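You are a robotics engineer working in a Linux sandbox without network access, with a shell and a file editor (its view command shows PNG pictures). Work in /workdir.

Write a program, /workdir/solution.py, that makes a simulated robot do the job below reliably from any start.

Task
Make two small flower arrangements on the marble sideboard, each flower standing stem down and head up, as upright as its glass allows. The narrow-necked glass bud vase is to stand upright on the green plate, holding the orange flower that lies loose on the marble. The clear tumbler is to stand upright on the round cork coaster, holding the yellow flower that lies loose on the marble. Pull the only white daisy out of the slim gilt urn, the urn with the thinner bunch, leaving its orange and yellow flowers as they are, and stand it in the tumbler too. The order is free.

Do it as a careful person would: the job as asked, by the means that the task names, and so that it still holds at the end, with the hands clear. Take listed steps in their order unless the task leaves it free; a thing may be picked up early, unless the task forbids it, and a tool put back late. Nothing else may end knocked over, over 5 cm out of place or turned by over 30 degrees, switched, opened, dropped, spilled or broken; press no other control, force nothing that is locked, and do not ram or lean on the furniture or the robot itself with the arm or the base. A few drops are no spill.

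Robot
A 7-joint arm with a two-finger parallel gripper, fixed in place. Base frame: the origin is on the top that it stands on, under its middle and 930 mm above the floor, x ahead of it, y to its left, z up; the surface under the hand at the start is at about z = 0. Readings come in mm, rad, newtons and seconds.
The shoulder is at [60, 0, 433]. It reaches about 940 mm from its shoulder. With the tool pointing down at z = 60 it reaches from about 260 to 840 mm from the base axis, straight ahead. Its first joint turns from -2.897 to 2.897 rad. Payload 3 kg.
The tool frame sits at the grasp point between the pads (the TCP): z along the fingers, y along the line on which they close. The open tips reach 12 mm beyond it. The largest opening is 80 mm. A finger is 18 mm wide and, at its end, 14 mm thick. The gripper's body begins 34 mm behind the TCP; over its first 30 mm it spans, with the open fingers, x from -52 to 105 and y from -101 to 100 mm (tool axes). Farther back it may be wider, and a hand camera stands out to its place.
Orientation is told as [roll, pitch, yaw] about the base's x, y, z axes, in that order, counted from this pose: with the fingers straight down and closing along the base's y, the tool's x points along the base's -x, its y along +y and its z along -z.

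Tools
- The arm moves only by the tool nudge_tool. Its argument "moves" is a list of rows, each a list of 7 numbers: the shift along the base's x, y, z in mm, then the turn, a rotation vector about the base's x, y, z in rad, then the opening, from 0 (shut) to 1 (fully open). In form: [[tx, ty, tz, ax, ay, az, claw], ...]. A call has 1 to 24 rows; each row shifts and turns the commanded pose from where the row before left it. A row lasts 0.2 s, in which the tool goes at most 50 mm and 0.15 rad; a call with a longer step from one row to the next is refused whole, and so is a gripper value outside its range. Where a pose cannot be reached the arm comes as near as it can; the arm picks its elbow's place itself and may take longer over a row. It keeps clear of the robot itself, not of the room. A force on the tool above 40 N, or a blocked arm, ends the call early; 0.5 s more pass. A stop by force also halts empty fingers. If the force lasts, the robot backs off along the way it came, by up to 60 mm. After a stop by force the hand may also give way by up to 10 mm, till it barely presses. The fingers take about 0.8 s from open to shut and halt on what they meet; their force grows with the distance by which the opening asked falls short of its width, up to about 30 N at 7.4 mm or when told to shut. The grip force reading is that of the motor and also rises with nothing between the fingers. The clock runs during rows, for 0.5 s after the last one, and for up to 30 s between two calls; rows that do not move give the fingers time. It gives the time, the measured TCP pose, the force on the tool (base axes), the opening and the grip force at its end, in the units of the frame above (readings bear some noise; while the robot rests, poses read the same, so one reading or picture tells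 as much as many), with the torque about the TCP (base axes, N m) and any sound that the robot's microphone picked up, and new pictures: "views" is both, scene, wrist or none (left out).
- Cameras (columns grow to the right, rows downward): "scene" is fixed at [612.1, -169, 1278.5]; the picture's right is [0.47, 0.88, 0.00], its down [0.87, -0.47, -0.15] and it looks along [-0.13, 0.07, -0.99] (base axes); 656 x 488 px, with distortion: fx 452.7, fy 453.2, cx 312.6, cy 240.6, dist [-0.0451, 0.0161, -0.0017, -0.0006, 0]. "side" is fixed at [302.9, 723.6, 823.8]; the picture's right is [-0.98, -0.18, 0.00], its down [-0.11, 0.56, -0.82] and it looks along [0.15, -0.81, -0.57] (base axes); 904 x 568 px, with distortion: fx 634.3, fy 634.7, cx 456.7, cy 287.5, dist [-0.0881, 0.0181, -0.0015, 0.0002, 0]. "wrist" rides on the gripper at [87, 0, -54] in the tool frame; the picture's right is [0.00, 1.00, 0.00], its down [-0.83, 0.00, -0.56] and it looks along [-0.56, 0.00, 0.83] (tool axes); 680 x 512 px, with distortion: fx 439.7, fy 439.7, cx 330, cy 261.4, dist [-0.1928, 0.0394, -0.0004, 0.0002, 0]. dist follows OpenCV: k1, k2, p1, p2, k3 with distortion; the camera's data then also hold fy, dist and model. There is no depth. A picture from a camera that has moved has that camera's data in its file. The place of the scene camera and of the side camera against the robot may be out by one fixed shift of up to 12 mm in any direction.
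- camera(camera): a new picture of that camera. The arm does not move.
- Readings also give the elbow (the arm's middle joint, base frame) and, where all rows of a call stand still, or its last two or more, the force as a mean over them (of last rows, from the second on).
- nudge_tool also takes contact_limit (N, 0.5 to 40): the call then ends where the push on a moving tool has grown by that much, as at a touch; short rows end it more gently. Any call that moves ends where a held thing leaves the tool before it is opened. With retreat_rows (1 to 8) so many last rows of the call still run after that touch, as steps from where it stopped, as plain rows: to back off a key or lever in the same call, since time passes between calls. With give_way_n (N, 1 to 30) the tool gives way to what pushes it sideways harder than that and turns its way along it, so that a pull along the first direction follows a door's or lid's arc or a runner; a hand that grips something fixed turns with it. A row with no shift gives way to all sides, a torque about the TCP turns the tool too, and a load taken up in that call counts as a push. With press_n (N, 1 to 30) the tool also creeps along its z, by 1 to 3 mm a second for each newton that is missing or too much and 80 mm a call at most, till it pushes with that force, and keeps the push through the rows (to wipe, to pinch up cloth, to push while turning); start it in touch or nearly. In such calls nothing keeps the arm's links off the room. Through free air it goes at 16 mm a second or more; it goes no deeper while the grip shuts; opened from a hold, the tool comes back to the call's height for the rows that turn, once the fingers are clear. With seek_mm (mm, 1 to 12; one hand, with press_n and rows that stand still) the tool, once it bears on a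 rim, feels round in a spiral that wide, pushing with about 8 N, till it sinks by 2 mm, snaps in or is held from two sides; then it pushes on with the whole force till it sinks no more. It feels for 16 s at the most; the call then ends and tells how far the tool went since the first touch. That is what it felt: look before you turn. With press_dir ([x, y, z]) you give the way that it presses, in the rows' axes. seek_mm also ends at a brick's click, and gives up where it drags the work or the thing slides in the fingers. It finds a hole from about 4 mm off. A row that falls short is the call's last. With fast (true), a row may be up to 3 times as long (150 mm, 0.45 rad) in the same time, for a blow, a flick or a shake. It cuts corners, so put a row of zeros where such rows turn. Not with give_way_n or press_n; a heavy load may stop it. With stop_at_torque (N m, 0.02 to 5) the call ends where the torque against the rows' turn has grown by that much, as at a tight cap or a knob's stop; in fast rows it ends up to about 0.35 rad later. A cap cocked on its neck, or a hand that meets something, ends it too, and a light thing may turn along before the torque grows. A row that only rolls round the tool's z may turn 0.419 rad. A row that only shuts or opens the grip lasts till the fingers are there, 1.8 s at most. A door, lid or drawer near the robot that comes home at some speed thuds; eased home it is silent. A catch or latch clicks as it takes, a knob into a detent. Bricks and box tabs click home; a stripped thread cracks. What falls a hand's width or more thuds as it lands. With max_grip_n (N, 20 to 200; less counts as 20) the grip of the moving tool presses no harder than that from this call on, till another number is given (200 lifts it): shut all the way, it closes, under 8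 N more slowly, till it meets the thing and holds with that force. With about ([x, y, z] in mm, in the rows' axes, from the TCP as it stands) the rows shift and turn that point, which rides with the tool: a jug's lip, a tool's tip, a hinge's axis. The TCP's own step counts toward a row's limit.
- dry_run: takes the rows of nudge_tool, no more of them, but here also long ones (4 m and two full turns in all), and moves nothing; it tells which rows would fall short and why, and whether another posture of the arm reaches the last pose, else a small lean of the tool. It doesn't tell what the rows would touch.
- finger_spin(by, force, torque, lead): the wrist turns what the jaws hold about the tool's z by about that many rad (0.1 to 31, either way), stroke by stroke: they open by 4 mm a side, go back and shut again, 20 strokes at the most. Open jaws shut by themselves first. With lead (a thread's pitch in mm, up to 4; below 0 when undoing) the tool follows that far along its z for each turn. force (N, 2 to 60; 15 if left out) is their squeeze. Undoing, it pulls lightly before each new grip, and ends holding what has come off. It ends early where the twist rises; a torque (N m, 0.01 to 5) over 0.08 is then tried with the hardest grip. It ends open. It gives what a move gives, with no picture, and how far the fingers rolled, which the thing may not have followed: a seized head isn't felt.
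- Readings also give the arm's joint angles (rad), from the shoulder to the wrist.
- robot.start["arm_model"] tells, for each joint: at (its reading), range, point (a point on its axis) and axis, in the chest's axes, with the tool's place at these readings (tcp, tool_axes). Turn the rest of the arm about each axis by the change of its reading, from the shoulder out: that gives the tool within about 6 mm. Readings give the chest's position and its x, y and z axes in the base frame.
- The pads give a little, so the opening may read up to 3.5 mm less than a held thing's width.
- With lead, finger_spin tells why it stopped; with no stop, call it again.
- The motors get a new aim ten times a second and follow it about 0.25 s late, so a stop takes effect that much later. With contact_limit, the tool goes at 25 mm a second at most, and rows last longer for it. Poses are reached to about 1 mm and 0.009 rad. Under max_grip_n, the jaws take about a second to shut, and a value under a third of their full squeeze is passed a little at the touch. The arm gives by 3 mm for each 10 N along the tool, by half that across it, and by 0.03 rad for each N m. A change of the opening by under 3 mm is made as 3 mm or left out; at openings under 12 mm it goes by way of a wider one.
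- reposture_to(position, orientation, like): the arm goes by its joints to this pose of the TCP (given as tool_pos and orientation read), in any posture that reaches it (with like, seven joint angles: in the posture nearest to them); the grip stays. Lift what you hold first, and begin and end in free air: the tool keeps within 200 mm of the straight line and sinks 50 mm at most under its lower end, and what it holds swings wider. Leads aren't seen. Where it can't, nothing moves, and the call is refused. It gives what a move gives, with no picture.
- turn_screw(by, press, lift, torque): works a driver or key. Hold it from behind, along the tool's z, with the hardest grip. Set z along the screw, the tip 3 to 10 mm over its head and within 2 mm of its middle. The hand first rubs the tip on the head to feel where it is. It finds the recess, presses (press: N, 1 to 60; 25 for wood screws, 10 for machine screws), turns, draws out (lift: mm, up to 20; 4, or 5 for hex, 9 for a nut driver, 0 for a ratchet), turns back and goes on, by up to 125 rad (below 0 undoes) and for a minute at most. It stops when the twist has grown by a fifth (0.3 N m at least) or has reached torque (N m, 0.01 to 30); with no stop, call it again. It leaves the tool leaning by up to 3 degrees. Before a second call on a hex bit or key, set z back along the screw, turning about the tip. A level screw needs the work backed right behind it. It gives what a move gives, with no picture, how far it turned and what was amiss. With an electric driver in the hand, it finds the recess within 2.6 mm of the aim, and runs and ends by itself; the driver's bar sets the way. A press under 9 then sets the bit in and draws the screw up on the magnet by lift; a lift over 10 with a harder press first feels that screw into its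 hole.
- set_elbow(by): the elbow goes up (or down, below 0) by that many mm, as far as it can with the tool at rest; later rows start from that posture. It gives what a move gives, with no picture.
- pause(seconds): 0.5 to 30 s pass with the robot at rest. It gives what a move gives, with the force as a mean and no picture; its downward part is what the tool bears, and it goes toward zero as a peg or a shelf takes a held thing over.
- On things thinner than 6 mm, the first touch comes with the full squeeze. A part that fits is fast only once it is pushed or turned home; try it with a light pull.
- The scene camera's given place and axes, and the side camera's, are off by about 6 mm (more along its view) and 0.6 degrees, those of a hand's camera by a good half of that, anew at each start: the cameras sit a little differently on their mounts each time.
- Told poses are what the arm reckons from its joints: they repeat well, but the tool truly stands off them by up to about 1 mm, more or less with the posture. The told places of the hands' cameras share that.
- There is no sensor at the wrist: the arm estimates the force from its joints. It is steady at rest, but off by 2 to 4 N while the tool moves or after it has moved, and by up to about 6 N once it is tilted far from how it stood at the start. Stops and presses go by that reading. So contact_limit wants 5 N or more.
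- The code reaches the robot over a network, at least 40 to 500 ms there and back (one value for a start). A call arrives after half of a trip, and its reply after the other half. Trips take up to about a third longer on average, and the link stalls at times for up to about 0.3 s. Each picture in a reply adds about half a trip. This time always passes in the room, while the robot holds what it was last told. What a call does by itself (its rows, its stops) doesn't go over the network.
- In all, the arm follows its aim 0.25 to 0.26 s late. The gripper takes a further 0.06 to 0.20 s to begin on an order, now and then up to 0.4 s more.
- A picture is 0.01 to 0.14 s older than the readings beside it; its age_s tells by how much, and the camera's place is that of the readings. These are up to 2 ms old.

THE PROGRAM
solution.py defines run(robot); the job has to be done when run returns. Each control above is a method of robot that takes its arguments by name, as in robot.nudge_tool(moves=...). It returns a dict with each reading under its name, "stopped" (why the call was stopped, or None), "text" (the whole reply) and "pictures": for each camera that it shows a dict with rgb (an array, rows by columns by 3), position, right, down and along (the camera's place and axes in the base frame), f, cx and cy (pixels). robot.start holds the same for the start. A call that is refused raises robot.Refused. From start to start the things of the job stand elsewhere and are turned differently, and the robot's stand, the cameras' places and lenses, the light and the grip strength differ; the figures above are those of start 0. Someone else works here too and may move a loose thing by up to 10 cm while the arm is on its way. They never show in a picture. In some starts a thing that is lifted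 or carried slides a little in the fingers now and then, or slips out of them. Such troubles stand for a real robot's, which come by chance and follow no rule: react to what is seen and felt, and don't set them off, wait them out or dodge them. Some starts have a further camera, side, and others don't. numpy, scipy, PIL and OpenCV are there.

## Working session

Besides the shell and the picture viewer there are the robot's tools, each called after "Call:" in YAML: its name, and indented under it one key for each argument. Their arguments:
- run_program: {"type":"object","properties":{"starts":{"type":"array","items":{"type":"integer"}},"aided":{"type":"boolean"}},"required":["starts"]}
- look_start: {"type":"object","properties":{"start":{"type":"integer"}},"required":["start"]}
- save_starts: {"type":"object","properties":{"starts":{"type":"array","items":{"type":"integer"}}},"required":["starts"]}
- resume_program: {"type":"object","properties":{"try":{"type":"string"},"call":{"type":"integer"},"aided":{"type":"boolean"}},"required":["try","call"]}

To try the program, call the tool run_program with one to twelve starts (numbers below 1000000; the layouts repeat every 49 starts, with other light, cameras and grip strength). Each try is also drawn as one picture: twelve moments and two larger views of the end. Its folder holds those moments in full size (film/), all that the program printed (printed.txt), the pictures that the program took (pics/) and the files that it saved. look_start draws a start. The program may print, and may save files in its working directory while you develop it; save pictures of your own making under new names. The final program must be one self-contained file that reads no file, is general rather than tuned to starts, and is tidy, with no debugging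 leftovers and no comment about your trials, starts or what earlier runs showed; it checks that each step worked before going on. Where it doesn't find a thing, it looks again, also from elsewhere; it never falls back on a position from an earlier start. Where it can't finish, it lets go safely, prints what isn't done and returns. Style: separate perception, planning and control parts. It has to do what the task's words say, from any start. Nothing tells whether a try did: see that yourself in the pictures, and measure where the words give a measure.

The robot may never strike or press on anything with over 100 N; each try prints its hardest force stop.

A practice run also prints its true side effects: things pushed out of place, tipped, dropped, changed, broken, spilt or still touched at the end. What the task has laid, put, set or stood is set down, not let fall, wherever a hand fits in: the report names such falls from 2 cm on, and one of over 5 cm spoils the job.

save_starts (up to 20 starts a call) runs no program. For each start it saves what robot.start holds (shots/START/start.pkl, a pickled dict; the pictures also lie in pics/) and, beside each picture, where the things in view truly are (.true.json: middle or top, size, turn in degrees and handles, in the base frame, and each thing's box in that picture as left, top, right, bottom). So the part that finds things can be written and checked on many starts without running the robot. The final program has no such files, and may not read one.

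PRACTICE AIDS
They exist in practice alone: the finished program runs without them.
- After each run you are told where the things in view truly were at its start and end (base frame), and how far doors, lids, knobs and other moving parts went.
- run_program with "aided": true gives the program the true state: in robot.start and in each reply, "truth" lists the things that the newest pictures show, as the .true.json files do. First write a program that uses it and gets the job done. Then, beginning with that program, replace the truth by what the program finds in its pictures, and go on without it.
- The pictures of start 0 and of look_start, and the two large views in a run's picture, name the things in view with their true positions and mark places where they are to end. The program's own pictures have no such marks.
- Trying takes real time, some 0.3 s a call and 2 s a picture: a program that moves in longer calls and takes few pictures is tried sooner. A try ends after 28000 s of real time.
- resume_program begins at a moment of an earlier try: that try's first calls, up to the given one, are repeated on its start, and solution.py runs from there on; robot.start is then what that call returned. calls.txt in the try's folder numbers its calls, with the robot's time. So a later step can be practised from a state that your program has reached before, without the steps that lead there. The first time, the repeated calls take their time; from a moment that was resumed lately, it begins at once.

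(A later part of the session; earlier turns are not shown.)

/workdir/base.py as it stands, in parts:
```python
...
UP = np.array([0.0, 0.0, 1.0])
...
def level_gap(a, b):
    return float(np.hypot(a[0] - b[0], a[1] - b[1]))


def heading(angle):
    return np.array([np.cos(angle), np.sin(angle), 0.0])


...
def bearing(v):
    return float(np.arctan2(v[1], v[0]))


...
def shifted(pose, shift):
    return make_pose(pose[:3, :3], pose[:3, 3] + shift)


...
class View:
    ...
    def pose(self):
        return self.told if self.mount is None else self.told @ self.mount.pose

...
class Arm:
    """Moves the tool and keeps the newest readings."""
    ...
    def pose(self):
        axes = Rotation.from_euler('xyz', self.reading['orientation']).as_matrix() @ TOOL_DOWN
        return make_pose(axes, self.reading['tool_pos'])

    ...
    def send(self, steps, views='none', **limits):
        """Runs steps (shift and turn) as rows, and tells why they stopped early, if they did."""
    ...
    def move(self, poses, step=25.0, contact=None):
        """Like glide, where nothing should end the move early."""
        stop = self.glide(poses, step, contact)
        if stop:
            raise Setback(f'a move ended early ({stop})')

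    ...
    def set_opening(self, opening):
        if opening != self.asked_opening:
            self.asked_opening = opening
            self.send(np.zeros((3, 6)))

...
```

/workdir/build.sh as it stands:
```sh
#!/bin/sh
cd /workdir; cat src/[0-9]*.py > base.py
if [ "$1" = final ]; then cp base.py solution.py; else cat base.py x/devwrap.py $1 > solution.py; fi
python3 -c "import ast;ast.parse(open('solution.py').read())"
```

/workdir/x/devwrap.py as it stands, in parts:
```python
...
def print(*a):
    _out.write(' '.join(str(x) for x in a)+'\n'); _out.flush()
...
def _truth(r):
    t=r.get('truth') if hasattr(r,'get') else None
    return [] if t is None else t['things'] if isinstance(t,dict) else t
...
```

View /workdir/m.png

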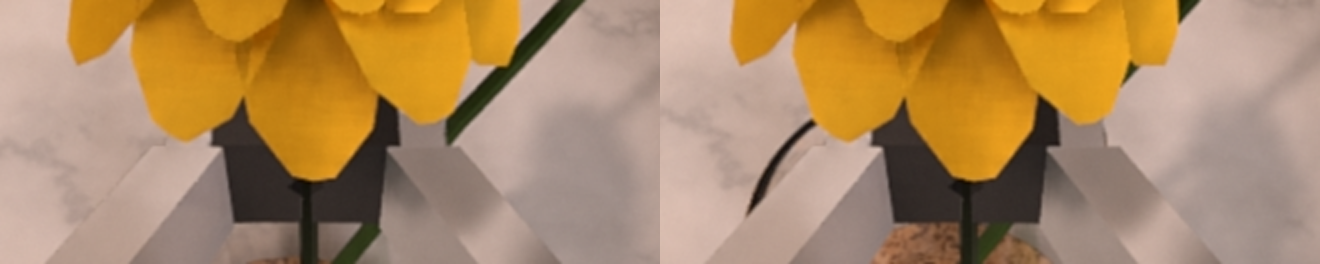

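```bash
cd /workdir && cat x/seat.py; cat t83.py | head -50; grep -l "# variant\|SEAT\|# seat" runs/*/dev.txt 2>/dev/null | head
```

```text
_pr=print
def say(*a): _pr('#',*a)
def _state(j,stance,name='spare silk marigold',camera='wrist'):
    j.view(camera); th=_log[-1]['things']; tb=_true['tumbler']; out=stance.out; side=np.cross(UP,out)
    t=[t for t in th if t['name']==name and 'centre' in t and level_gap(t['centre'],tb)<100 and t['centre'][2]>60]
    if not t: return 99,'-'
    t=t[0]; c=np.array(t['centre'])-tb
    return t['tilt'],f"{t['tilt']}({c@out:.0f},{c@side:.0f})"
MODE=['T1']
_stances=stances
def stances(layout,held):
    S=_stances(layout,held)
    if held.kind is not YELLOW: return S
    keep=[]
    for s in S:
        y=(s.flower.frame@np.linalg.inv(held.frame))[:3,1]@s.out
        if (abs(y)>0.95) if MODE[0]=='T2' else (abs(y)<0.1): keep.append(Stance(s.flower,s.out,0.0))
    return keep
def restance(layout,held,old):
    return min(stances(layout,held),key=lambda s:norm(s.out-old.out)+norm(s.flower.frame[:3,0]-old.flower.frame[:3,0]))
def slow_open(arm):
    rows=[]
    for w in np.arange(3.3,30,3.3): rows+=[[0.]*6+[w/80]]*2
    arm.reading=arm.robot.nudge_tool(moves=rows); arm.asked_opening=29.7
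def run(robot):
    j=Job(robot); arm=j.arm
    try:
        j.attempt(j.search,None); j.attempt(j.pick_glass,TUMBLER); j.attempt(j.place_glass,TUMBLER)
        stance=None
        for mode,at_floor,at_rim in PARAMS:
            TUMBLER_STANCE[YELLOW]=(at_floor,at_rim)
            try:
                if j.layout.held and mode!=MODE[0]:
                    arm.move([shifted(arm.pose,UP*100)],10.0); stance=None
                MODE[0]=mode
                for _ in range(2):
                    if not j.layout.held:
                        stance=None
                        if j.observer.missing: j.attempt(j.search,None)
                        j.attempt(j.inspect,TUMBLER)
                        j.layout.is_done=lambda t:False
                        if j.layout.knows(YELLOW): j.attempt(j.pick_flower,YELLOW)
                        del j.layout.is_done
                if not j.layout.held: say('no pick'); break
                stance=j.approach_glass(YELLOW) if stance is None else restance(j.layout,j.flower,stance)
                j.view('scene'); g0=_true['tumbler'].copy()
                j.seat_flower(stance); j.way_out=[]
                f=j.flower.moved(arm.pose); M=np.array([stance.out,np.cross(UP,stance.out)])
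                s=[f'tip {M@(f.tip-g0)} rim {M@(f.at(79)-g0)} z {f.tip[2]-18:.1f} held',_state(j,stance)[1]]
                if mode=='T2': slow_open(arm)
                arm.set_opening(STEM_OPENING); s.append(_state(j,stance)[1]); robot.pause(seconds=5); tilt,txt=_state(j,stance); 
                j.view('scene'); s+=[txt,f"glass {M@(_true['tumbler']-g0)}"]
                say(mode,at_floor,at_rim,'az %.0f fing %.0f'%(np.degrees(bearing(stance.out)),np.degrees(wrap(bearing(arm.pose[:3,2])-bearing(stance.out)))),*s)
                if tilt<9:
                    arm.set_opening(0.0); j.follow_flower(); arm.move([shifted(arm.pose,UP*10-stance.out*6)],3.0)
                else:
                    j.leave_flower(YELLOW)
            except Setback as s:
                say('setback',s); j.back_out(); stance=None
    except Exception: say(traceback.format_exc())
    finally: pickle.dump(_log,open('log.pkl','wb'))
PARAMS=[('T1',29.5,33.5),('T1',28.5,32),('T1',27,33),('T1',29,31),('T1',27,31),('T2',28.5,33),('T2',27,32),('T2',28,30),('T2',26,30),('T2',24,31),('T2',24,28),('T1',26,30)]
import pickle,glob,numpy as np
import base as B
np.set_printoptions(precision=1,suppress=True,linewidth=200)
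rows=[]
for r in sorted(glob.glob('runs/04[0-9]_start*')+glob.glob('runs/05[0-4]_start*')+glob.glob('runs/06[0-9]_start*')):
    try: L=pickle.load(open(r+'/log.pkl','rb')); src=open(r+'/solution.py').read()
    except: continue
    if 'Seat(33.7, 0.055' not in src: continue
    tum=lambda e:[np.array(t['centre'],float) for t in e['things'] if t['name']=='tumbler' and 'centre' in t]
    n=0
    for k,e in enumerate(L):
        if e['held']=='yellow flower' and 'seat_flower' in e['label']:
            n+=1
            if not tum(e) or not tum(L[k-1]): continue
            f=B.Flower(B.YELLOW,e['pose']@e['flower']); t=tum(e)[0]; out=B.unit(B.at_height(f.at(114.5)-t,0)); 
            near=lambda e:[x for x in e['things'] if x['name']=='spare silk marigold' and 'centre' in x and B.level_gap(np.array(x['centre'],float),t)<110 and x['centre'][2]>60]
            y=near(e); after=[near(x)[0] for x in L[k+1:k+3] if near(x)]
            if not y or not after: continue
            c=np.array(y[0]['centre'],float); side=np.cross(B.UP,out)
            fing=B.unit(B.at_height(e['pose'][:3,2],0)); spin=np.degrees(np.arctan2(fing@side,fing@out))
            err=e['places']['tumbler']-tum(L[k-1])[0]
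            push=t-tum(L[k-1])[0]
            rows.append((r[5:],n,after[0]['tilt'],round(push@out,1),round(push@side,1),round((c-t)@out,1),round(err@out,1),round(err@side,1),round((f.at(114.5)-c)@out,1),round((f.at(114.5)-c)@side,1),round((f.at(114.5)-c)[2],1),y[0]['tilt'],round(spin),round(np.degrees(f.axis@side),1),round(np.degrees(np.arcsin(e['pose'][2,2]))),e['opening'],round(e['t']-L[k-1]['t'],1),round(f.tip[2],1),round((B.Flower(B.YELLOW,e['flower']).head-B.Flower(B.YELLOW,L[k-1]['flower']).head)[0],1)))
print('run n tilt_after push_out push_side radius tumerr_out side flerr_out side z tilt spin sidelean pitch')
for x in rows:
    pass
for x in sorted(rows,key=lambda x:(x[15],x[3])): print(*x,'<<<<' if x[2]>8 else '')
A=np.array([x[3:] for x in rows if x[2]<=8],float); print(len(rows),len(A)); print(A.mean(0),A.std(0),np.percentile(A,5,axis=0),np.percentile(A,95,axis=0),sep='\n')
print(np.histogram(A[:,0],[-5,0.5,1.5,2.5,3.5,4.5,10])[0], np.histogram(np.abs(A[:,9]),[0,8,25,60,120,155,172,181])[0])
```

```bash
cd /workdir && cat > x/peek.py <<'EOF'


def run(robot):
    arm=Arm(robot); arm.asked_opening=0.0
    def look(tag,cam='both'):
        arm.send(np.zeros((1,6)),views=cam)
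        print(tag,arm.reading['time_s'],arm.pose[:3,3],arm.pose[:3,2].round(2).tolist(),arm.opening,arm.reading['ft_force'],[(t['name'][-8:],t.get('centre'),t.get('tilt')) for t in _truth(arm.reading) if 'centre' in t and t['name'] in('tumbler','silk daisy','spare silk marigold') and level_gap(np.array(t['centre']),np.array([580,-180,0]))<150])
    look('held')
    arm.set_opening(80.0); look('open'); look('open'); robot.pause(seconds=2); look('open')
    back=heading(bearing(-arm.pose[:3,2]))
    for k in range(5):
        arm.move([shifted(arm.pose,back*15-UP*9)],12.0); look('back')
EOF
./build.sh x/peek.py
```

```text
(no output)
```

Call:
resume_program:
  try: "068_start1014"
  call: 148
  aided: true

```text
start 1014: the program ran to its end; ended at 284 s after 16 calls; force stops 0; side effects: spare flower leans, it doesn't stand upright; picture: runs/069_start1014/film.png
truly, at the start (base frame, mm): spare silk marigold middle [380.0, -16.0, 13.0], turned 180.0 degrees; bud vase top [397.0, -235.0, 12.0], turned -133.0 degrees; bud vase middle [397.0, -235.0, 75.0], turned -133.0 degrees; side plate top [602.0, 36.0, 6.0], turned -19.0 degrees; tumbler middle [841.0, -115.0, 46.0], turned -54.0 degrees; coaster top [581.0, -180.0, 6.0], turned -152.0 degrees; silk daisy middle [138.0, -235.0, 319.0], turned -180.0 degrees; tumbler top [841.0, -115.0, 12.0], turned -54.0 degrees; spare silk marigold middle [260.0, -16.0, 13.0], turned 180.0 degrees; silk marigold middle [223.0, -192.0, 289.0], turned -180.0 degrees; silk marigold middle [243.0, -226.0, 288.0], turned 180.0 degrees; silk marigold middle [150.0, -178.0, 278.0], turned 180.0 degrees; silk marigold middle [250.0, -216.0, 251.0], turned 180.0 degrees; silk marigold middle [253.0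, -293.0, 282.0], turned -180.0 degrees; silk marigold middle [176.0, -180.0, 251.0], turned 180.0 degrees; silk marigold middle [253.0, -261.0, 251.0], turned -180.0 degrees
truly, at the end (base frame, mm): spare silk marigold middle [380.0, -16.0, 13.0], turned 180.0 degrees; bud vase top [604.0, 36.0, 18.0], turned 178.0 degrees; bud vase middle [604.0, 36.0, 81.0], turned 178.0 degrees; side plate top [602.0, 36.0, 6.0], turned -19.0 degrees; tumbler middle [577.0, -176.0, 52.0], turned -74.0 degrees; coaster top [581.0, -180.0, 6.0], turned -152.0 degrees; silk daisy middle [537.0, -242.0, 103.0], turned -73.0 degrees; tumbler top [577.0, -176.0, 18.0], turned -74.0 degrees; spare silk marigold middle [559.0, -126.0, 118.0], turned 5.0 degrees; coaster middle [581.0, -180.0, 3.0], turned -152.0 degrees; side plate middle [602.0, 36.0, 10.0], turned -19.0 degrees; silver drawer middle [650.0, -74.0, -116.0], slid to 0.0 (shut 0.0, open 400.0); silk marigold middle [250.0, -216.0, 251.0], turned 180.0 degrees; silk marigold middle [253.0, -261.0, 251.0], turned -180.0 degrees; drawer key middle [640.0, 134.0, -88.0], turned to -0.0 degrees (shut 0.0, open 90.0); silk marigold middle [243.0, -226.0, 288.0], turned 180.0 degrees
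truly, parts that move: silver drawer slides from 0 (shut) to 400 (open) mm: 0 at the start, 0 to 0 on the way, 0 at the end; drawer key turns from 0 (shut) to 90 (open) degrees: -0 at the start, -0 to -0 on the way, -0 at the end; silver drawer ring turns from 0 (shut) to 120 (open) degrees: 0 at the start, 0 to 0 on the way, 0 at the end
```

```bash
cd /workdir && cat runs/069_start1014/dev.txt | cut -c1-260; ls runs/069_start1014/pics | grep png | tr '\n' ' '
```

```text
held 268.4 [ 546.9 -146.2  187.1] [0.5, -0.86, 0.05] 1.1 [2.9, 3.2, 3.4] [('tumbler', [577.0, -176.0, 52.0], 0), ('lk daisy', [536.0, -241.0, 103.0], 39), ('marigold', [550.0, -151.0, 131.0], 3)]
open 271.1 [ 546.  -146.4  186.7] [0.5, -0.87, 0.05] 79.8 [2.3, 3.5, 1.6] [('tumbler', [577.0, -176.0, 52.0], 0), ('lk daisy', [536.0, -241.0, 103.0], 39), ('marigold', [567.0, -144.0, 128.0], 16)]
open 272.0 [ 546.  -146.4  186.7] [0.5, -0.87, 0.05] 79.8 [2.3, 3.6, 1.5] [('tumbler', [577.0, -177.0, 52.0], 0), ('lk daisy', [536.0, -241.0, 103.0], 39), ('marigold', [567.0, -144.0, 128.0], 16)]
open 275.4 [ 546.  -146.4  186.7] [0.5, -0.87, 0.05] 79.8 [2.3, 3.5, 1.5] [('tumbler', [577.0, -177.0, 52.0], 0), ('lk daisy', [536.0, -241.0, 103.0], 39), ('marigold', [567.0, -144.0, 128.0], 16)]
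back 277.2 [ 538.4 -133.2  177.7] [0.5, -0.87, 0.05] 79.8 [2.4, 3.6, 0.4] [('tumbler', [577.0, -177.0, 52.0], 0), ('lk daisy', [536.0, -241.0, 103.0], 39), ('marigold', [563.0, -135.0, 117.0], 30)]
back 279.0 [ 531.1 -120.1  168.7] [0.5, -0.87, 0.05] 79.8 [1.9, 3.3, 0.9] [('tumbler', [577.0, -177.0, 52.0], 0), ('lk daisy', [536.0, -241.0, 103.0], 39), ('marigold', [562.0, -132.0, 116.0], 38)]
back 280.8 [ 524.  -107.2  160. ] [0.5, -0.87, 0.05] 79.8 [3.0, 2.3, 1.1] [('tumbler', [577.0, -177.0, 52.0], 0), ('lk daisy', [536.0, -242.0, 103.0], 39), ('marigold', [560.0, -127.0, 118.0], 45)]
back 282.6 [516.8 -94.2 150.9] [0.5, -0.87, 0.05] 79.8 [0.4, 1.9, 1.1] [('tumbler', [577.0, -176.0, 52.0], 0), ('lk daisy', [537.0, -242.0, 103.0], 40), ('marigold', [559.0, -126.0, 118.0], 48)]
back 284.4 [509.7 -81.4 141.9] [0.5, -0.87, 0.05] 79.8 [-0.4, 2.1, 1.7] [('tumbler', [577.0, -176.0, 52.0], 0), ('lk daisy', [537.0, -242.0, 103.0], 40), ('marigold', [559.0, -126.0, 118.0], 48)]
181_wrist.png 182_scene.png 182_wrist.png 184_scene.png 184_wrist.png 185_scene.png 185_wrist.png 187_scene.png 187_wrist.png 189_scene.png 189_wrist.png 191_scene.png 191_wrist.png 193_scene.png 193_wrist.png 195_scene.png 195_wrist.png 197_scene.png 197_wrist.png 
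```

```bash
cd /workdir && cat > x/peek.py <<'EOF'


def run(robot):
    arm=Arm(robot); arm.asked_opening=0.0
    def look(tag,cam='wrist'):
        arm.send(np.zeros((1,6)),views=cam)
        print(tag,arm.reading['time_s'],arm.pose[:3,3],arm.opening,arm.reading['ft_force'],[(t['name'][-8:],t.get('centre'),t.get('tilt')) for t in _truth(arm.reading) if 'centre' in t and t['name'] in('tumbler','spare silk marigold') and level_gap(np.array(t['centre']),np.array([580,-180,0]))<150])
    look('held')
    for k in range(4):
        arm.set_opening(26.0); look('open'); robot.pause(seconds=2); look('open')
        arm.set_opening(0.0); look('shut')
    arm.set_opening(26.0); look('open'); arm.set_opening(80.0); look('wide');  robot.pause(seconds=5); look('wide')
EOF
./build.sh x/peek.py
```

```text
(no output)
```

Call:
resume_program:
  try: "068_start1014"
  call: 148
  aided: true

```text
start 1014: the program ran to its end; ended at 312 s after 31 calls; force stops 0; side effects: spare flower is still touched; picture: runs/070_start1014/film.png
truly, at the start (base frame, mm): spare silk marigold middle [380.0, -16.0, 13.0], turned 180.0 degrees; bud vase top [397.0, -235.0, 12.0], turned -133.0 degrees; bud vase middle [397.0, -235.0, 75.0], turned -133.0 degrees; side plate top [602.0, 36.0, 6.0], turned -19.0 degrees; tumbler middle [841.0, -115.0, 46.0], turned -54.0 degrees; coaster top [581.0, -180.0, 6.0], turned -152.0 degrees; silk daisy middle [138.0, -235.0, 319.0], turned -180.0 degrees; tumbler top [841.0, -115.0, 12.0], turned -54.0 degrees; spare silk marigold middle [260.0, -16.0, 13.0], turned 180.0 degrees; silk marigold middle [223.0, -192.0, 289.0], turned -180.0 degrees; silk marigold middle [243.0, -226.0, 288.0], turned 180.0 degrees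; silk marigold middle [150.0, -178.0, 278.0], turned 180.0 degrees; silk marigold middle [250.0, -216.0, 251.0], turned 180.0 degrees; silk marigold middle [253.0, -293.0, 282.0], turned -180.0 degrees; silk marigold middle [176.0, -180.0, 251.0], turned 180.0 degrees; silk marigold middle [253.0, -261.0, 251.0], turned -180.0 degrees
truly, at the end (base frame, mm): spare silk marigold middle [380.0, -16.0, 13.0], turned 180.0 degrees; bud vase top [604.0, 36.0, 18.0], turned 178.0 degrees; bud vase middle [604.0, 36.0, 81.0], turned 178.0 degrees; tumbler middle [577.0, -177.0, 52.0], turned -74.0 degrees; coaster top [581.0, -180.0, 6.0], turned -152.0 degrees; silk daisy middle [536.0, -242.0, 103.0], turned -76.0 degrees; tumbler top [577.0, -177.0, 18.0], turned -74.0 degrees; spare silk marigold middle [550.0, -144.0, 123.0], turned -11.0 degrees; coaster middle [581.0, -180.0, 3.0], turned -152.0 degrees; side plate middle [602.0, 36.0, 10.0], turned -19.0 degrees; silk marigold middle [250.0, -216.0, 251.0], turned 180.0 degrees; silk marigold middle [253.0, -261.0, 251.0], turned -180.0 degrees; silver drawer middle [650.0, -74.0, -116.0], slid to 0.0 (shut 0.0, open 400.0); silk marigold middle [243.0, -226.0, 288.0], turned 180.0 degrees; silk daisy middle [912.0, -145.0, 253.0], turned -180.0 degrees; silk marigold middle [249.0, -319.0, 254.0], turned -180.0 degrees
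truly, parts that move: silver drawer slides from 0 (shut) to 400 (open) mm: 0 at the start, 0 to 0 on the way, 0 at the end
```

```bash
cd /workdir && cat runs/070_start1014/dev.txt | cut -c1-200
```

```text
held 268.3 [ 546.9 -146.2  187.1] 1.1 [2.8, 3.5, 3.4] [('tumbler', [577.0, -176.0, 52.0], 0), ('marigold', [550.0, -151.0, 131.0], 3)]
open 270.7 [ 546.3 -146.6  186.7] 26.3 [2.4, 3.1, 1.5] [('tumbler', [577.0, -176.0, 52.0], 0), ('marigold', [555.0, -147.0, 132.0], 5)]
open 274.1 [ 546.3 -146.6  186.7] 26.3 [2.4, 3.1, 1.7] [('tumbler', [577.0, -176.0, 52.0], 0), ('marigold', [555.0, -147.0, 132.0], 5)]
shut 276.4 [ 546.3 -146.6  186.7] 1.1 [2.5, 3.0, 1.7] [('tumbler', [577.0, -176.0, 52.0], 0), ('marigold', [550.0, -152.0, 132.0], 5)]
open 278.8 [ 546.3 -146.6  186.6] 26.3 [2.4, 3.1, 1.4] [('tumbler', [577.0, -176.0, 52.0], 0), ('marigold', [551.0, -144.0, 124.0], 23)]
open 282.1 [ 546.3 -146.6  186.6] 26.3 [2.5, 2.9, 1.4] [('tumbler', [577.0, -177.0, 52.0], 0), ('marigold', [551.0, -144.0, 124.0], 23)]
shut 284.3 [ 546.3 -146.6  186.6] 0.0 [2.3, 3.0, 1.6] [('tumbler', [577.0, -177.0, 52.0], 0), ('marigold', [550.0, -144.0, 124.0], 23)]
open 286.5 [ 546.3 -146.6  186.5] 26.0 [2.4, 3.0, 1.7] [('tumbler', [577.0, -177.0, 52.0], 0), ('marigold', [550.0, -144.0, 123.0], 23)]
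open 289.8 [ 546.3 -146.6  186.5] 26.0 [2.4, 2.8, 1.7] [('tumbler', [577.0, -177.0, 52.0], 0), ('marigold', [550.0, -144.0, 123.0], 23)]
shut 292.2 [ 546.3 -146.6  186.5] 0.0 [2.5, 3.1, 1.5] [('tumbler', [577.0, -177.0, 52.0], 0), ('marigold', [550.0, -144.0, 123.0], 23)]
open 294.6 [ 546.3 -146.5  186.4] 26.0 [2.3, 3.2, 1.5] [('tumbler', [577.0, -177.0, 52.0], 0), ('marigold', [550.0, -144.0, 123.0], 23)]
open 297.9 [ 546.3 -146.5  186.4] 26.0 [2.4, 3.0, 1.5] [('tumbler', [577.0, -177.0, 52.0], 0), ('marigold', [550.0, -144.0, 123.0], 23)]
shut 300.3 [ 546.3 -146.5  186.4] 0.0 [2.5, 2.9, 1.6] [('tumbler', [577.0, -177.0, 52.0], 0), ('marigold', [550.0, -144.0, 123.0], 23)]
open 302.6 [ 546.3 -146.5  186.3] 26.0 [2.4, 3.1, 1.5] [('tumbler', [577.0, -177.0, 52.0], 0), ('marigold', [550.0, -144.0, 123.0], 23)]
wide 305.2 [ 546.3 -146.5  186.3] 80.1 [2.4, 3.1, 1.7] [('tumbler', [577.0, -177.0, 52.0], 0), ('marigold', [550.0, -144.0, 123.0], 23)]
wide 311.6 [ 546.3 -146.5  186.3] 80.1 [2.5, 3.0, 1.5] [('tumbler', [577.0, -177.0, 52.0], 0), ('marigold', [550.0, -144.0, 123.0], 23)]
```

```bash
cd /workdir && ls && wc -l src/*.py && diff -rq src src_067; cat build.sh
```

```text
base.py
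base_old.py
brief.sh
build.sh
carve.npz
circ.pkl
dev.py
ds.py
e.py
e1.py
e2.py
e3.py
e4.py
e5.py
f1.txt
f2.txt
feas.py
final_068.py
idx.txt
inglass.pkl
kin_test.py
lg.py
m.png
mont.py
mounts.pkl
o.png
o1.txt
o2.txt
pics
plan_pic.py
runs
shots
solution.py
src
src_024
src_031
src_040
src_042
src_052
src_054
src_063b
src_064
src_067
start0
steps.sh
sub.py
summ.py
summ2.py
sumr.sh
t.py
t1.py
t10.py
t11.py
t12.py
t13.py
t14.py
t15.py
t16.py
t17.py
t18.py
t19.py
t2.py
t20.py
t21.py
t22.py
t23.py
t24.py
t25.py
t26.py
t27.py
t28.py
t29.py
t3.py
t30.py
t31.py
t32.py
t33.py
t34.py
t4.py
t40.py
t41.py
t42.py
t43.py
t44.py
t45.py
t46.py
t47.py
t48.py
t49.py
t5.py
t50.py
t51.py
t52.py
t6.py
t60.py
t61.py
t62.py
t7.py
t70.py
t71.py
t72.py
t73.py
t74.py
t75.py
t76.py
t77.py
t78.py
t79.py
t8.py
t80.py
t81.py
t82.py
t83.py
t9.py
t90.py
t91.py
t92.py
t93.py
tl.py
truelay.py
unused.py
urndata.pkl
urnrows.pkl
v
v.png
v2.png
x
    20 src/00_head.py
   115 src/10_geometry.py
   195 src/15_things.py
   219 src/20_camera.py
   224 src/22_rounds.py
   183 src/24_flowers.py
   100 src/26_held.py
   191 src/28_observer.py
   112 src/30_arm.py
   184 src/32_room.py
   236 src/34_search.py
   430 src/36_moves.py
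    95 src/40_control.py
   464 src/50_job.py
  2768 total
#!/bin/sh
cd /workdir; cat src/[0-9]*.py > base.py
if [ "$1" = final ]; then cp base.py solution.py; else cat base.py x/devwrap.py $1 > solution.py; fi
python3 -c "import ast;ast.parse(open('solution.py').read())"
```

```bash
cd /workdir && cat src/50_job.py
```

```text
# =============================================================================
# The job: going places and looking
# =============================================================================

# Tilts of the line of sight, each with its cost.
FROM_ABOVE = ((0.0, 0.0), (0.3, 0.2), (0.6, 1.0))
STEEPLY = ((0.3, 0.0), (0.55, 0.3), (0.8, 1.0))
ASLANT = ((0.8, 0.0), (0.6, 0.5), (1.0, 0.5))
SPARE_LOOKS = 2


def required(plan, what):
    if plan is None:
        raise Setback(f'no way was found to {what}')
    return plan


class Looker:
    """Takes the arm along free ways, and to where its camera sees what has to be measured."""

    def __init__(self, robot):
        self.arm, self.observer = Arm(robot), Observer()
        self.layout = self.observer.layout
        self.load = NO_LOAD     # balls that cover what is in the hand
        self.flower = None      # a flower in the hand, in the tool frame
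        self.inspected = set()  # the glasses that were seen closely since the hand last took or left anything
        self.rough_marble = find_marble([self.view('scene')]) or Marble(heading(np.pi / 2), 0.0)

    @property
    def marble(self):
        return self.layout.marble or self.rough_marble

    @property
    def hand(self):
        return Hand(max(self.arm.asked_opening, 5.0), self.load)

    @property
    def knows_room(self):
        return len(self.layout.urns) == 2

    @property
    def room(self):
        return room_of(self.layout) if self.knows_room else blind_room(self.marble)

    def begin(self, manoeuvre, what):
        """Takes the arm to the posture in which a manoeuvre begins."""
        goal = required(manoeuvre, what).joints
        over = self.layout.marble if self.layout.held else None
        self.arm.travel(required(find_way(self.arm.joints, goal, self.room, self.hand, over), what), self.note_bump)
        return manoeuvre

    def note_bump(self):
        """Keeps later ways off the place where the arm has just met something."""
        self.layout.bumps.append(likely_contact(self.arm.joints, self.room, self.hand))

    def view(self, camera='wrist'):
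        view = View(self.arm.picture(camera), self.observer.mount if camera == 'wrist' else None)
        in_hand = self.flower.moved(self.arm.pose).outline() if self.flower else []
        return view.without(robot_outline(self.arm.joints, self.arm.opening) + in_hand)

    def look(self, target, distance, tilts, ignore=(), unlike=()):
        raised = SIGHT_PAST_BLOOM if self.layout.held else SIGHT_PAST_FINGERS
        for farther in (1.0, 1.3, 1.7):
            options = look_options(self.layout, target, distance * farther, self.hand, tilts, ignore, unlike, raised)
            if plan := cheapest(options, self.arm.joints):
                break
        self.begin(plan, 'a place to look from')
        return self.view()

    def go_to_lookout(self, aside):
        pose = lookout_pose(bearing(self.marble.along) + aside)
        self.begin(cheapest([Manoeuvre([Leg(pose, self.room, self.hand)])], self.arm.joints), 'a lookout')

    def surveys(self):
        """Sets of pictures of the whole marble: from the lookouts, then from nearer and from other sides."""
        if not self.knows_room:
            pose = self.arm.pose
            self.arm.move([make_pose(pose[:3, :3], heading(bearing(pose[:3, 3])) * 330 + UP * 680)], 40.0)
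        views = []
        for lookouts in ((-0.7, 0.0), (0.45, -0.35)):
            if not views or not self.knows_room:
                for aside in lookouts:
                    self.go_to_lookout(aside)
                    views += [self.view()] if views else [self.view(), self.view('scene')]
                yield views
        for tilts in (STEEPLY, ASLANT) if self.knows_room else ():
            marble = self.marble
            for ahead in (250.0, 500.0, 750.0):
                target, views = marble.along * ahead + marble.outward * (marble.front - 0.45 * MARBLE_DEPTH), []
                for _ in range(2):
                    views.append(self.look(target + UP * 60, 480.0, tilts, unlike=views))
                yield views

    def search(self, _):
        """Looks for all that is missing."""
        observer, all_views = self.observer, []
        for views in self.surveys():
            observer.survey(views)
            all_views += views
            if not observer.missing:
                return
        observer.search_aslant(all_views)
        if observer.missing:
            raise Setback('not found: ' + ', '.join(thing.name for thing in observer.missing))

    def locate(self, thing, looks, rise=0.0, distance=250.0, tilts=STEEPLY):
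        """Measures a round thing in so many close looks, with more from elsewhere if it doesn't show or has moved."""
        layout, views, good = self.layout, [], []
        while len(good) < looks:
            if len(views) >= looks + SPARE_LOOKS:
                self.observer.forget(thing, *layout.kinds_in(thing))
                raise Setback(f'the {thing.name} is not where it was')
            place, contents = layout.places[thing], layout.kinds_in(thing)
            target = place + UP * (thing.height + rise)
            views.append(self.look(target, distance, tilts, [thing, SWAY, *contents], views))
            if self.observer.spot(thing, views[-1], SHIFTED):
                shift = at_height(layout.places[thing] - place, 0)
                good = (good if norm(shift) < CLOSE_BY else []) + views[-1:]
                for kind in contents:
                    layout.flowers[kind] = Flower(kind, shifted(layout.flowers[kind].frame, shift))
        return good

    def study(self, kind, holder, views):
        """Measures a flower in two pictures, or more from elsewhere, and gives them; none if it doesn't show."""
        views = list(views)
        while len(views) < 2 or not self.observer.measure_flower(kind, views, holder):
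            if len(views) >= 2 + SPARE_LOOKS:
                self.observer.forget(kind, *[SLIM_URN] * (holder is SLIM_URN))
                return []
            flower = self.layout.flowers[kind]
            if holder is SLIM_URN:
                views.append(self.look(flower.head, 230.0, ASLANT if views else STEEPLY, [kind, holder], views))
            elif holder:
                views.append(self.look(flower.at(150), 330.0, ASLANT, [kind, holder, SWAY], views))
            else:
                views.append(self.look(flower.at(125), 330.0, FROM_ABOVE, [kind], views))
        return views

    def inspect(self, glass):
        """Measures a glass, its support and the flowers in it from two sides."""
        layout = self.layout
        kinds = [kind for kind in (DAISY, YELLOW, ORANGE) if kind in layout.kinds_in(glass)]
        views = self.locate(glass, 2, 150.0 - glass.height, 380.0, ASLANT) if kinds else self.locate(glass, 2)
        support = SUPPORT[glass]
        if layout.is_done(glass) and not any([self.observer.spot(support, view) for view in views]):
            self.locate(support, 1)
        try:
            lost = [kind.name for kind in kinds if not self.study(kind, glass, views)]
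        finally:
            self.observer.forget(*[SWAY] * (glass is TUMBLER))
        if lost:
            raise Setback(f'not seen in the {glass.name}: ' + ', '.join(lost))
        self.inspected.add(glass)


# =============================================================================
# The job: taking and leaving things
# =============================================================================

TOUCH_RANGE = 7.0       # how much higher or lower than planned a thing may come to rest


class Handler(Looker):
    """Picks up and sets down glasses and flowers, and checks each stage."""

    def __init__(self, robot):
        super().__init__(robot)
        self.way_out = []       # poses that lead the hand out of where it is
        self.failed = []        # the first poses of the picks that have come to nothing since the last good one
        self.glass_frame = self.riders = None   # a held glass and the flowers in it, in the tool frame
        self.origin = self.tracker = None       # where a held glass stood; what follows a held flower

    @property
    def foot(self):
        """Where the foot of the held glass is."""
        return (self.arm.pose @ self.glass_frame)[:3, 3]

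    def begin_pick(self, plan, thing):
        what = f'take the {thing.name}'
        self.failed.append(required(plan, what).poses[0])
        return self.begin(plan, what).poses

    def take(self, thing, load):
        self.arm.set_opening(0.0)
        self.inspected.clear()
        if not self.arm.grips:
            raise Setback(f'the fingers missed the {thing.name}')
        self.layout.held, self.load, self.failed = thing, load, []
        self.observer.forget(*self.layout.kinds_in(thing), thing)

    def let_go(self, opening):
        self.arm.set_opening(opening)
        self.layout.held, self.load, self.flower, self.tracker = None, NO_LOAD, None, None

    def back_out(self):
        """After a setback: opens the hand if nothing is in it, and leaves the way it came."""
        if self.arm.asked_opening == 0 and not (self.layout.held and self.arm.grips):
            self.let_go(APPROACH_OPENING.get(self.layout.held, STEM_OPENING))
        self.arm.glide(self.way_out, 8.0, BUMP_FORCE)
        self.way_out = []

    def pick_glass(self, glass):
        arm, layout, support = self.arm, self.layout, SUPPORT[glass]
        arm.set_opening(APPROACH_OPENING[glass])
        self.locate(support, 1, tilts=FROM_ABOVE, distance=330.0)
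        self.inspect(glass)
        if layout.is_done(glass):
            return
        planned = layout.places[glass]
        pick = plan_glass_pick(layout, glass, layout.places[support] + UP * support.floor, arm.joints, self.failed)
        self.way_out, grip = self.begin_pick(pick, glass)[:1], pick.note
        arm.set_opening(grip.opening)
        for stretch in (grip.poses[1:2], grip.poses[2:]):
            if not self.observer.spot(glass, self.view(), SHIFTED) or level_gap(layout.places[glass], planned) > 12:
                raise Setback(f'the {glass.name} has moved')
            self.way_out.insert(0, arm.pose)
            arm.move([shifted(pose, layout.places[glass] - planned) for pose in stretch], 6.0, BUMP_FORCE + grip.push)
        self.origin, self.glass_frame = layout.places[glass], held_frame(grip, planned)
        self.riders = [layout.flowers[kind].in_frame(arm.pose) for kind in layout.kinds_in(glass)]
        self.take(glass, glass_load(layout, glass, shifted(grip.upright, self.origin - planned)))
        self.way_out = []
        arm.move([shifted(arm.pose, UP * 20)], 8.0)

    def carry_glass(self, glass, goal):
        arm = self.arm
        carries = glass_carries(self.layout, glass, self.glass_frame, self.load, arm.pose, goal)
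        arm.move(required(cheapest(carries, arm.joints, stay=True), f'carry the {glass.name}').poses[1:-3], 20.0)
        if not arm.grips:
            raise Setback(f'the {glass.name} has slipped')

    def lower_glass(self, glass):
        """Sets the held glass down where it is, and leaves it."""
        arm, layout, foot = self.arm, self.layout, self.foot
        place = at_height(foot, layout.surface(foot))
        if not arm.touch(shifted(arm.pose, place - foot - UP * 2 * TOUCH_RANGE)):
            raise Setback(f'the {glass.name} met nothing to stand on')
        self.let_go(APPROACH_OPENING[glass])
        layout.places[glass] = place
        layout.flowers.update({rider.kind: rider.moved(arm.pose) for rider in self.riders})
        far, near = glass_approach(glass, arm.pose)
        self.way_out = [far]
        arm.move([near, far], 10.0)
        self.way_out = []
        self.observer.spot(glass, self.view())

    def place_glass(self, glass):
        support = SUPPORT[glass]
        self.carry_glass(glass, self.layout.places[support] + UP * support.floor)
        view = self.view()
        if not self.observer.lies_still(support, view):
            if not self.observer.spot(support, view, SHIFTED):
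                self.observer.forget(support)
            if not self.layout.knows(support) or level_gap(self.layout.places[support], self.foot) > 6:
                raise Setback(f'the {support.name} has moved')
        self.lower_glass(glass)

    def put_glass_back(self, glass):
        self.carry_glass(glass, self.origin)
        self.lower_glass(glass)

    def pick_flower(self, kind):
        arm, layout = self.arm, self.layout
        arm.set_opening(STEM_OPENING)
        holder = layout.holder_of(layout.flowers[kind])
        views = self.study(kind, holder, [])
        if not views:
            raise Setback(f'the {kind.name} is not where it was')
        if layout.is_done(kind):
            return
        planned = layout.flowers[kind]
        pick = plan_flower_pick(layout, planned, arm.joints, self.failed)
        if pick is None and holder is not SLIM_URN:
            self.rescue_flower(kind)
            return
        poses = self.begin_pick(pick, kind)
        views.append(self.view())
        if not self.observer.shows_flower(planned, views[-1]) or not self.observer.measure_flower(kind, views, holder):
            raise Setback(f'the {kind.name} has moved')
        poses = realigned(poses, planned, layout.flowers[kind])
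        held, view = self.grip_stem(layout.flowers[kind], poses), self.view()
        self.flower = pinched(held)
        self.tracker = HeadTracker(view, arm.pose, self.flower)
        self.lift_flower(poses)

    def rescue_flower(self, kind):
        """Takes a flower wherever the hand fits; so held, it has to be laid down and picked up anew."""
        self.arm.set_opening(STEM_OPENING)
        flower = self.layout.flowers[kind]
        poses = self.begin_pick(plan_flower_rescue(self.layout, flower, self.arm.joints, self.failed), kind)
        self.flower = self.grip_stem(flower, poses)
        self.lift_flower(poses)

    def grip_stem(self, flower, poses):
        """Shuts the hand on a flower, and gives that in the tool frame."""
        self.way_out = poses[:1]
        self.arm.move(poses[:2], 5.0, BUMP_FORCE)
        if (holder := self.layout.holder_of(flower)) in SUPPORT:
            self.observer.disturb(holder)
        held = flower.in_frame(self.arm.pose)
        self.take(flower.kind, flower_load(held))
        return held

    def lift_flower(self, poses):
        self.way_out = poses[2:]
        self.arm.move(poses[2:3], 6.0)
        self.way_out = poses[3:]
        self.arm.move(poses[3:], 15.0)
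        self.way_out = []

    def follow_flower(self):
        """Measures anew how the held flower sits between the fingers."""
        flower = self.tracker.follow(self.view())
        if flower is None or not self.arm.grips:
            raise Setback(f'the {self.layout.held.name} has slipped')
        self.flower, self.load = flower, flower_load(flower)

    def steer(self, stance, stage):
        """Takes the held flower to a stage of its insertion, and again if it slid on the way or came short."""
        for _ in range(4):
            goal = insertion(self.layout, self.flower, stance).poses[stage]
            stem = self.flower.at([0.0, self.flower.kind.hold])
            if np.abs(to_base(goal, stem) - to_base(self.arm.pose, stem)).max() < 1.8:
                break
            self.arm.move([goal], 4.0, BUMP_FORCE)
            self.follow_flower()

    def approach_glass(self, kind):
        """Brings the held flower above its glass, and tells how it is to stand there."""
        layout, glass = self.layout, GLASS_FOR[kind]
        self.follow_flower()
        self.locate(glass, 1, distance=340.0 if layout.kinds_in(glass) else 290.0)
        self.follow_flower()
        stance = self.begin(plan_insertion(layout, self.flower, self.arm.joints), f'the {glass.name}').note
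        self.follow_flower()
        self.steer(stance, 0)
        return stance

    def seat_flower(self, kind, stance):
        """Lowers the held flower into its glass, eases it against the wall, and stands its tip on the floor."""
        arm = self.arm
        self.observer.disturb(GLASS_FOR[kind])
        for stage in (1, 2):
            self.way_out.insert(0, arm.pose)
            self.steer(stance, stage)
        down = insertion(self.layout, self.flower, stance).poses[-1]
        if kind is DAISY:   # so slanting a stem would turn in the fingers before the floor is felt
            arm.move([down], 1.0, BUMP_FORCE)
        else:
            arm.move([shifted(down, UP * HOVER)], 1.0, BUMP_FORCE)
            if not arm.touch(shifted(down, -UP * 2 * TOUCH_RANGE), 1.0):
                raise Setback(f'the {kind.name} met no floor')
        self.follow_flower()

    def insert_flower(self, kind):
        self.seat_flower(kind, self.approach_glass(kind))
        self.leave_flower(kind)

    def leave_flower(self, kind):
        """Lets go of a flower in its glass, and takes the hand away."""
        arm, layout = self.arm, self.layout
        layout.flowers[kind] = self.flower.moved(arm.pose)
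        self.let_go(FULL_OPENING)
        self.way_out = []
        retreat = cheapest(retreats(layout, kind, arm.pose), arm.joints, stay=True)
        if GLASS_FOR[kind] is TUMBLER:
            layout.places[SWAY] = layout.places[TUMBLER]
        arm.move(retreat.poses[1:] if retreat else [shifted(arm.pose, -arm.pose[:3, 2] * 60)], 12.0)

    def lay_flower_down(self, kind):
        arm = self.arm
        poses = self.begin(plan_lay_down(self.layout, self.flower, arm.joints), f'lay the {kind.name} down').poses
        self.way_out = poses[2:]
        arm.touch(shifted(poses[1], -UP * 3))
        self.layout.flowers[kind] = self.flower.moved(arm.pose)
        self.let_go(STEM_OPENING)
        self.back_out()

    def lower_flower(self, _):
        """The last resort: lets go of a flower once it has met whatever is below it."""
        above = self.arm.pose
        self.arm.touch(make_pose(above[:3, :3], at_height(above[:3, 3], RESTING_HEAD)))
        self.let_go(STEM_OPENING)
        self.arm.glide([above], 10.0, BUMP_FORCE)


# =============================================================================
# The job: choosing the next step
# =============================================================================

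MOST_STEPS = 80
MOST_TAKES = {TUMBLER: 5, VASE: 5, DAISY: 6, YELLOW: 8, ORANGE: 6}


class Job(Handler):
    """Does whatever the layout still lacks, step by step, till all is seen to be in place."""

    def __init__(self, robot):
        super().__init__(robot)
        self.takes = Counter()      # how often each thing was in the hand
        self.tries = Counter()      # of each step, since the hand last took or left anything

    def wanted_steps(self):
        """The steps that would help, the most pressing first: a method, its thing, and how often to try it."""
        layout, held, missing = self.layout, self.layout.held, frozenset(self.observer.missing)
        if held in SUPPORT:
            steps = [(self.place_glass, held, 3)] * layout.knows(SUPPORT[held])
            return steps + [(self.put_glass_back, held, 1), (self.lower_glass, held, 2)]
        if held:
            step = (self.insert_flower, held, 3) if layout.knows(GLASS_FOR[held]) else (self.search, missing, 1)
            return [step] * bool(self.tracker) + [(self.lay_flower_down, held, 2), (self.lower_flower, held, 1)]
        steps = [(self.inspect, TUMBLER, 2)] * (layout.knows(SWAY) and layout.knows(TUMBLER))
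        steps += [(self.search, missing, 2)] * bool(missing)
        if not self.knows_room:
            return steps
        to_take = [thing for thing, most in MOST_TAKES.items()
                   if layout.knows(thing) and not layout.is_done(thing) and self.takes[thing] < most]
        steps += [(self.pick_glass, glass, 5) for glass in SUPPORT if glass in to_take and layout.knows(SUPPORT[glass])]
        for kind, glass in GLASS_FOR.items():
            if kind in to_take and layout.is_done(glass):
                steps += self.steps_to_take(kind) if glass in self.inspected else [(self.inspect, glass, 2)]
        unseen = [glass for glass in SUPPORT if layout.knows(glass) and glass not in self.inspected]
        return steps + [(self.inspect, glass, 2) for glass in unseen]

    def steps_to_take(self, kind):
        """The steps to take a flower; the yellow one makes room for a daisy that has twice failed to get in."""
        crowded = kind is DAISY and self.takes[DAISY] > 1 and self.layout.kinds_in(TUMBLER) == [YELLOW]
        return [(self.rescue_flower, YELLOW, 1)] * crowded + [(self.pick_flower, kind, 5)]

    def next_step(self):
        for method, thing, most in self.wanted_steps():
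            if self.tries[method, thing] < most:
                return method, thing
        return None

    def attempt(self, method, thing):
        """Runs a step and counts it, unless it is a look that succeeds."""
        held = self.layout.held
        self.tries[method, thing] += 1
        try:
            method(thing)
            if method in (self.inspect, self.search):
                del self.tries[method, thing]
        except (Setback, self.arm.robot.Refused) as setback:
            print(f'Setback: {setback}.')
            self.back_out()
        if self.layout.held is not held:
            self.takes[self.layout.held] += 1
            self.tries.clear()

    def run(self):
        for count in range(2 * MOST_STEPS):
            step = self.next_step()
            if step is None or (count >= MOST_STEPS and not self.layout.held):
                break
            self.attempt(*step)
        self.let_go(FULL_OPENING)
        self.attempt(self.go_to_lookout, 0.0)
        undone = [f'the {thing.name} does not stand upright {"on" if thing in SUPPORT else "in"} the {goal.name}'
                  for thing, goal in {**SUPPORT, **GLASS_FOR}.items() if not self.layout.is_done(thing)]
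        print('Not done: ' + '; '.join(undone) + '.' if undone else 'Both arrangements are made.')


def run(robot):
    Job(robot).run()
```

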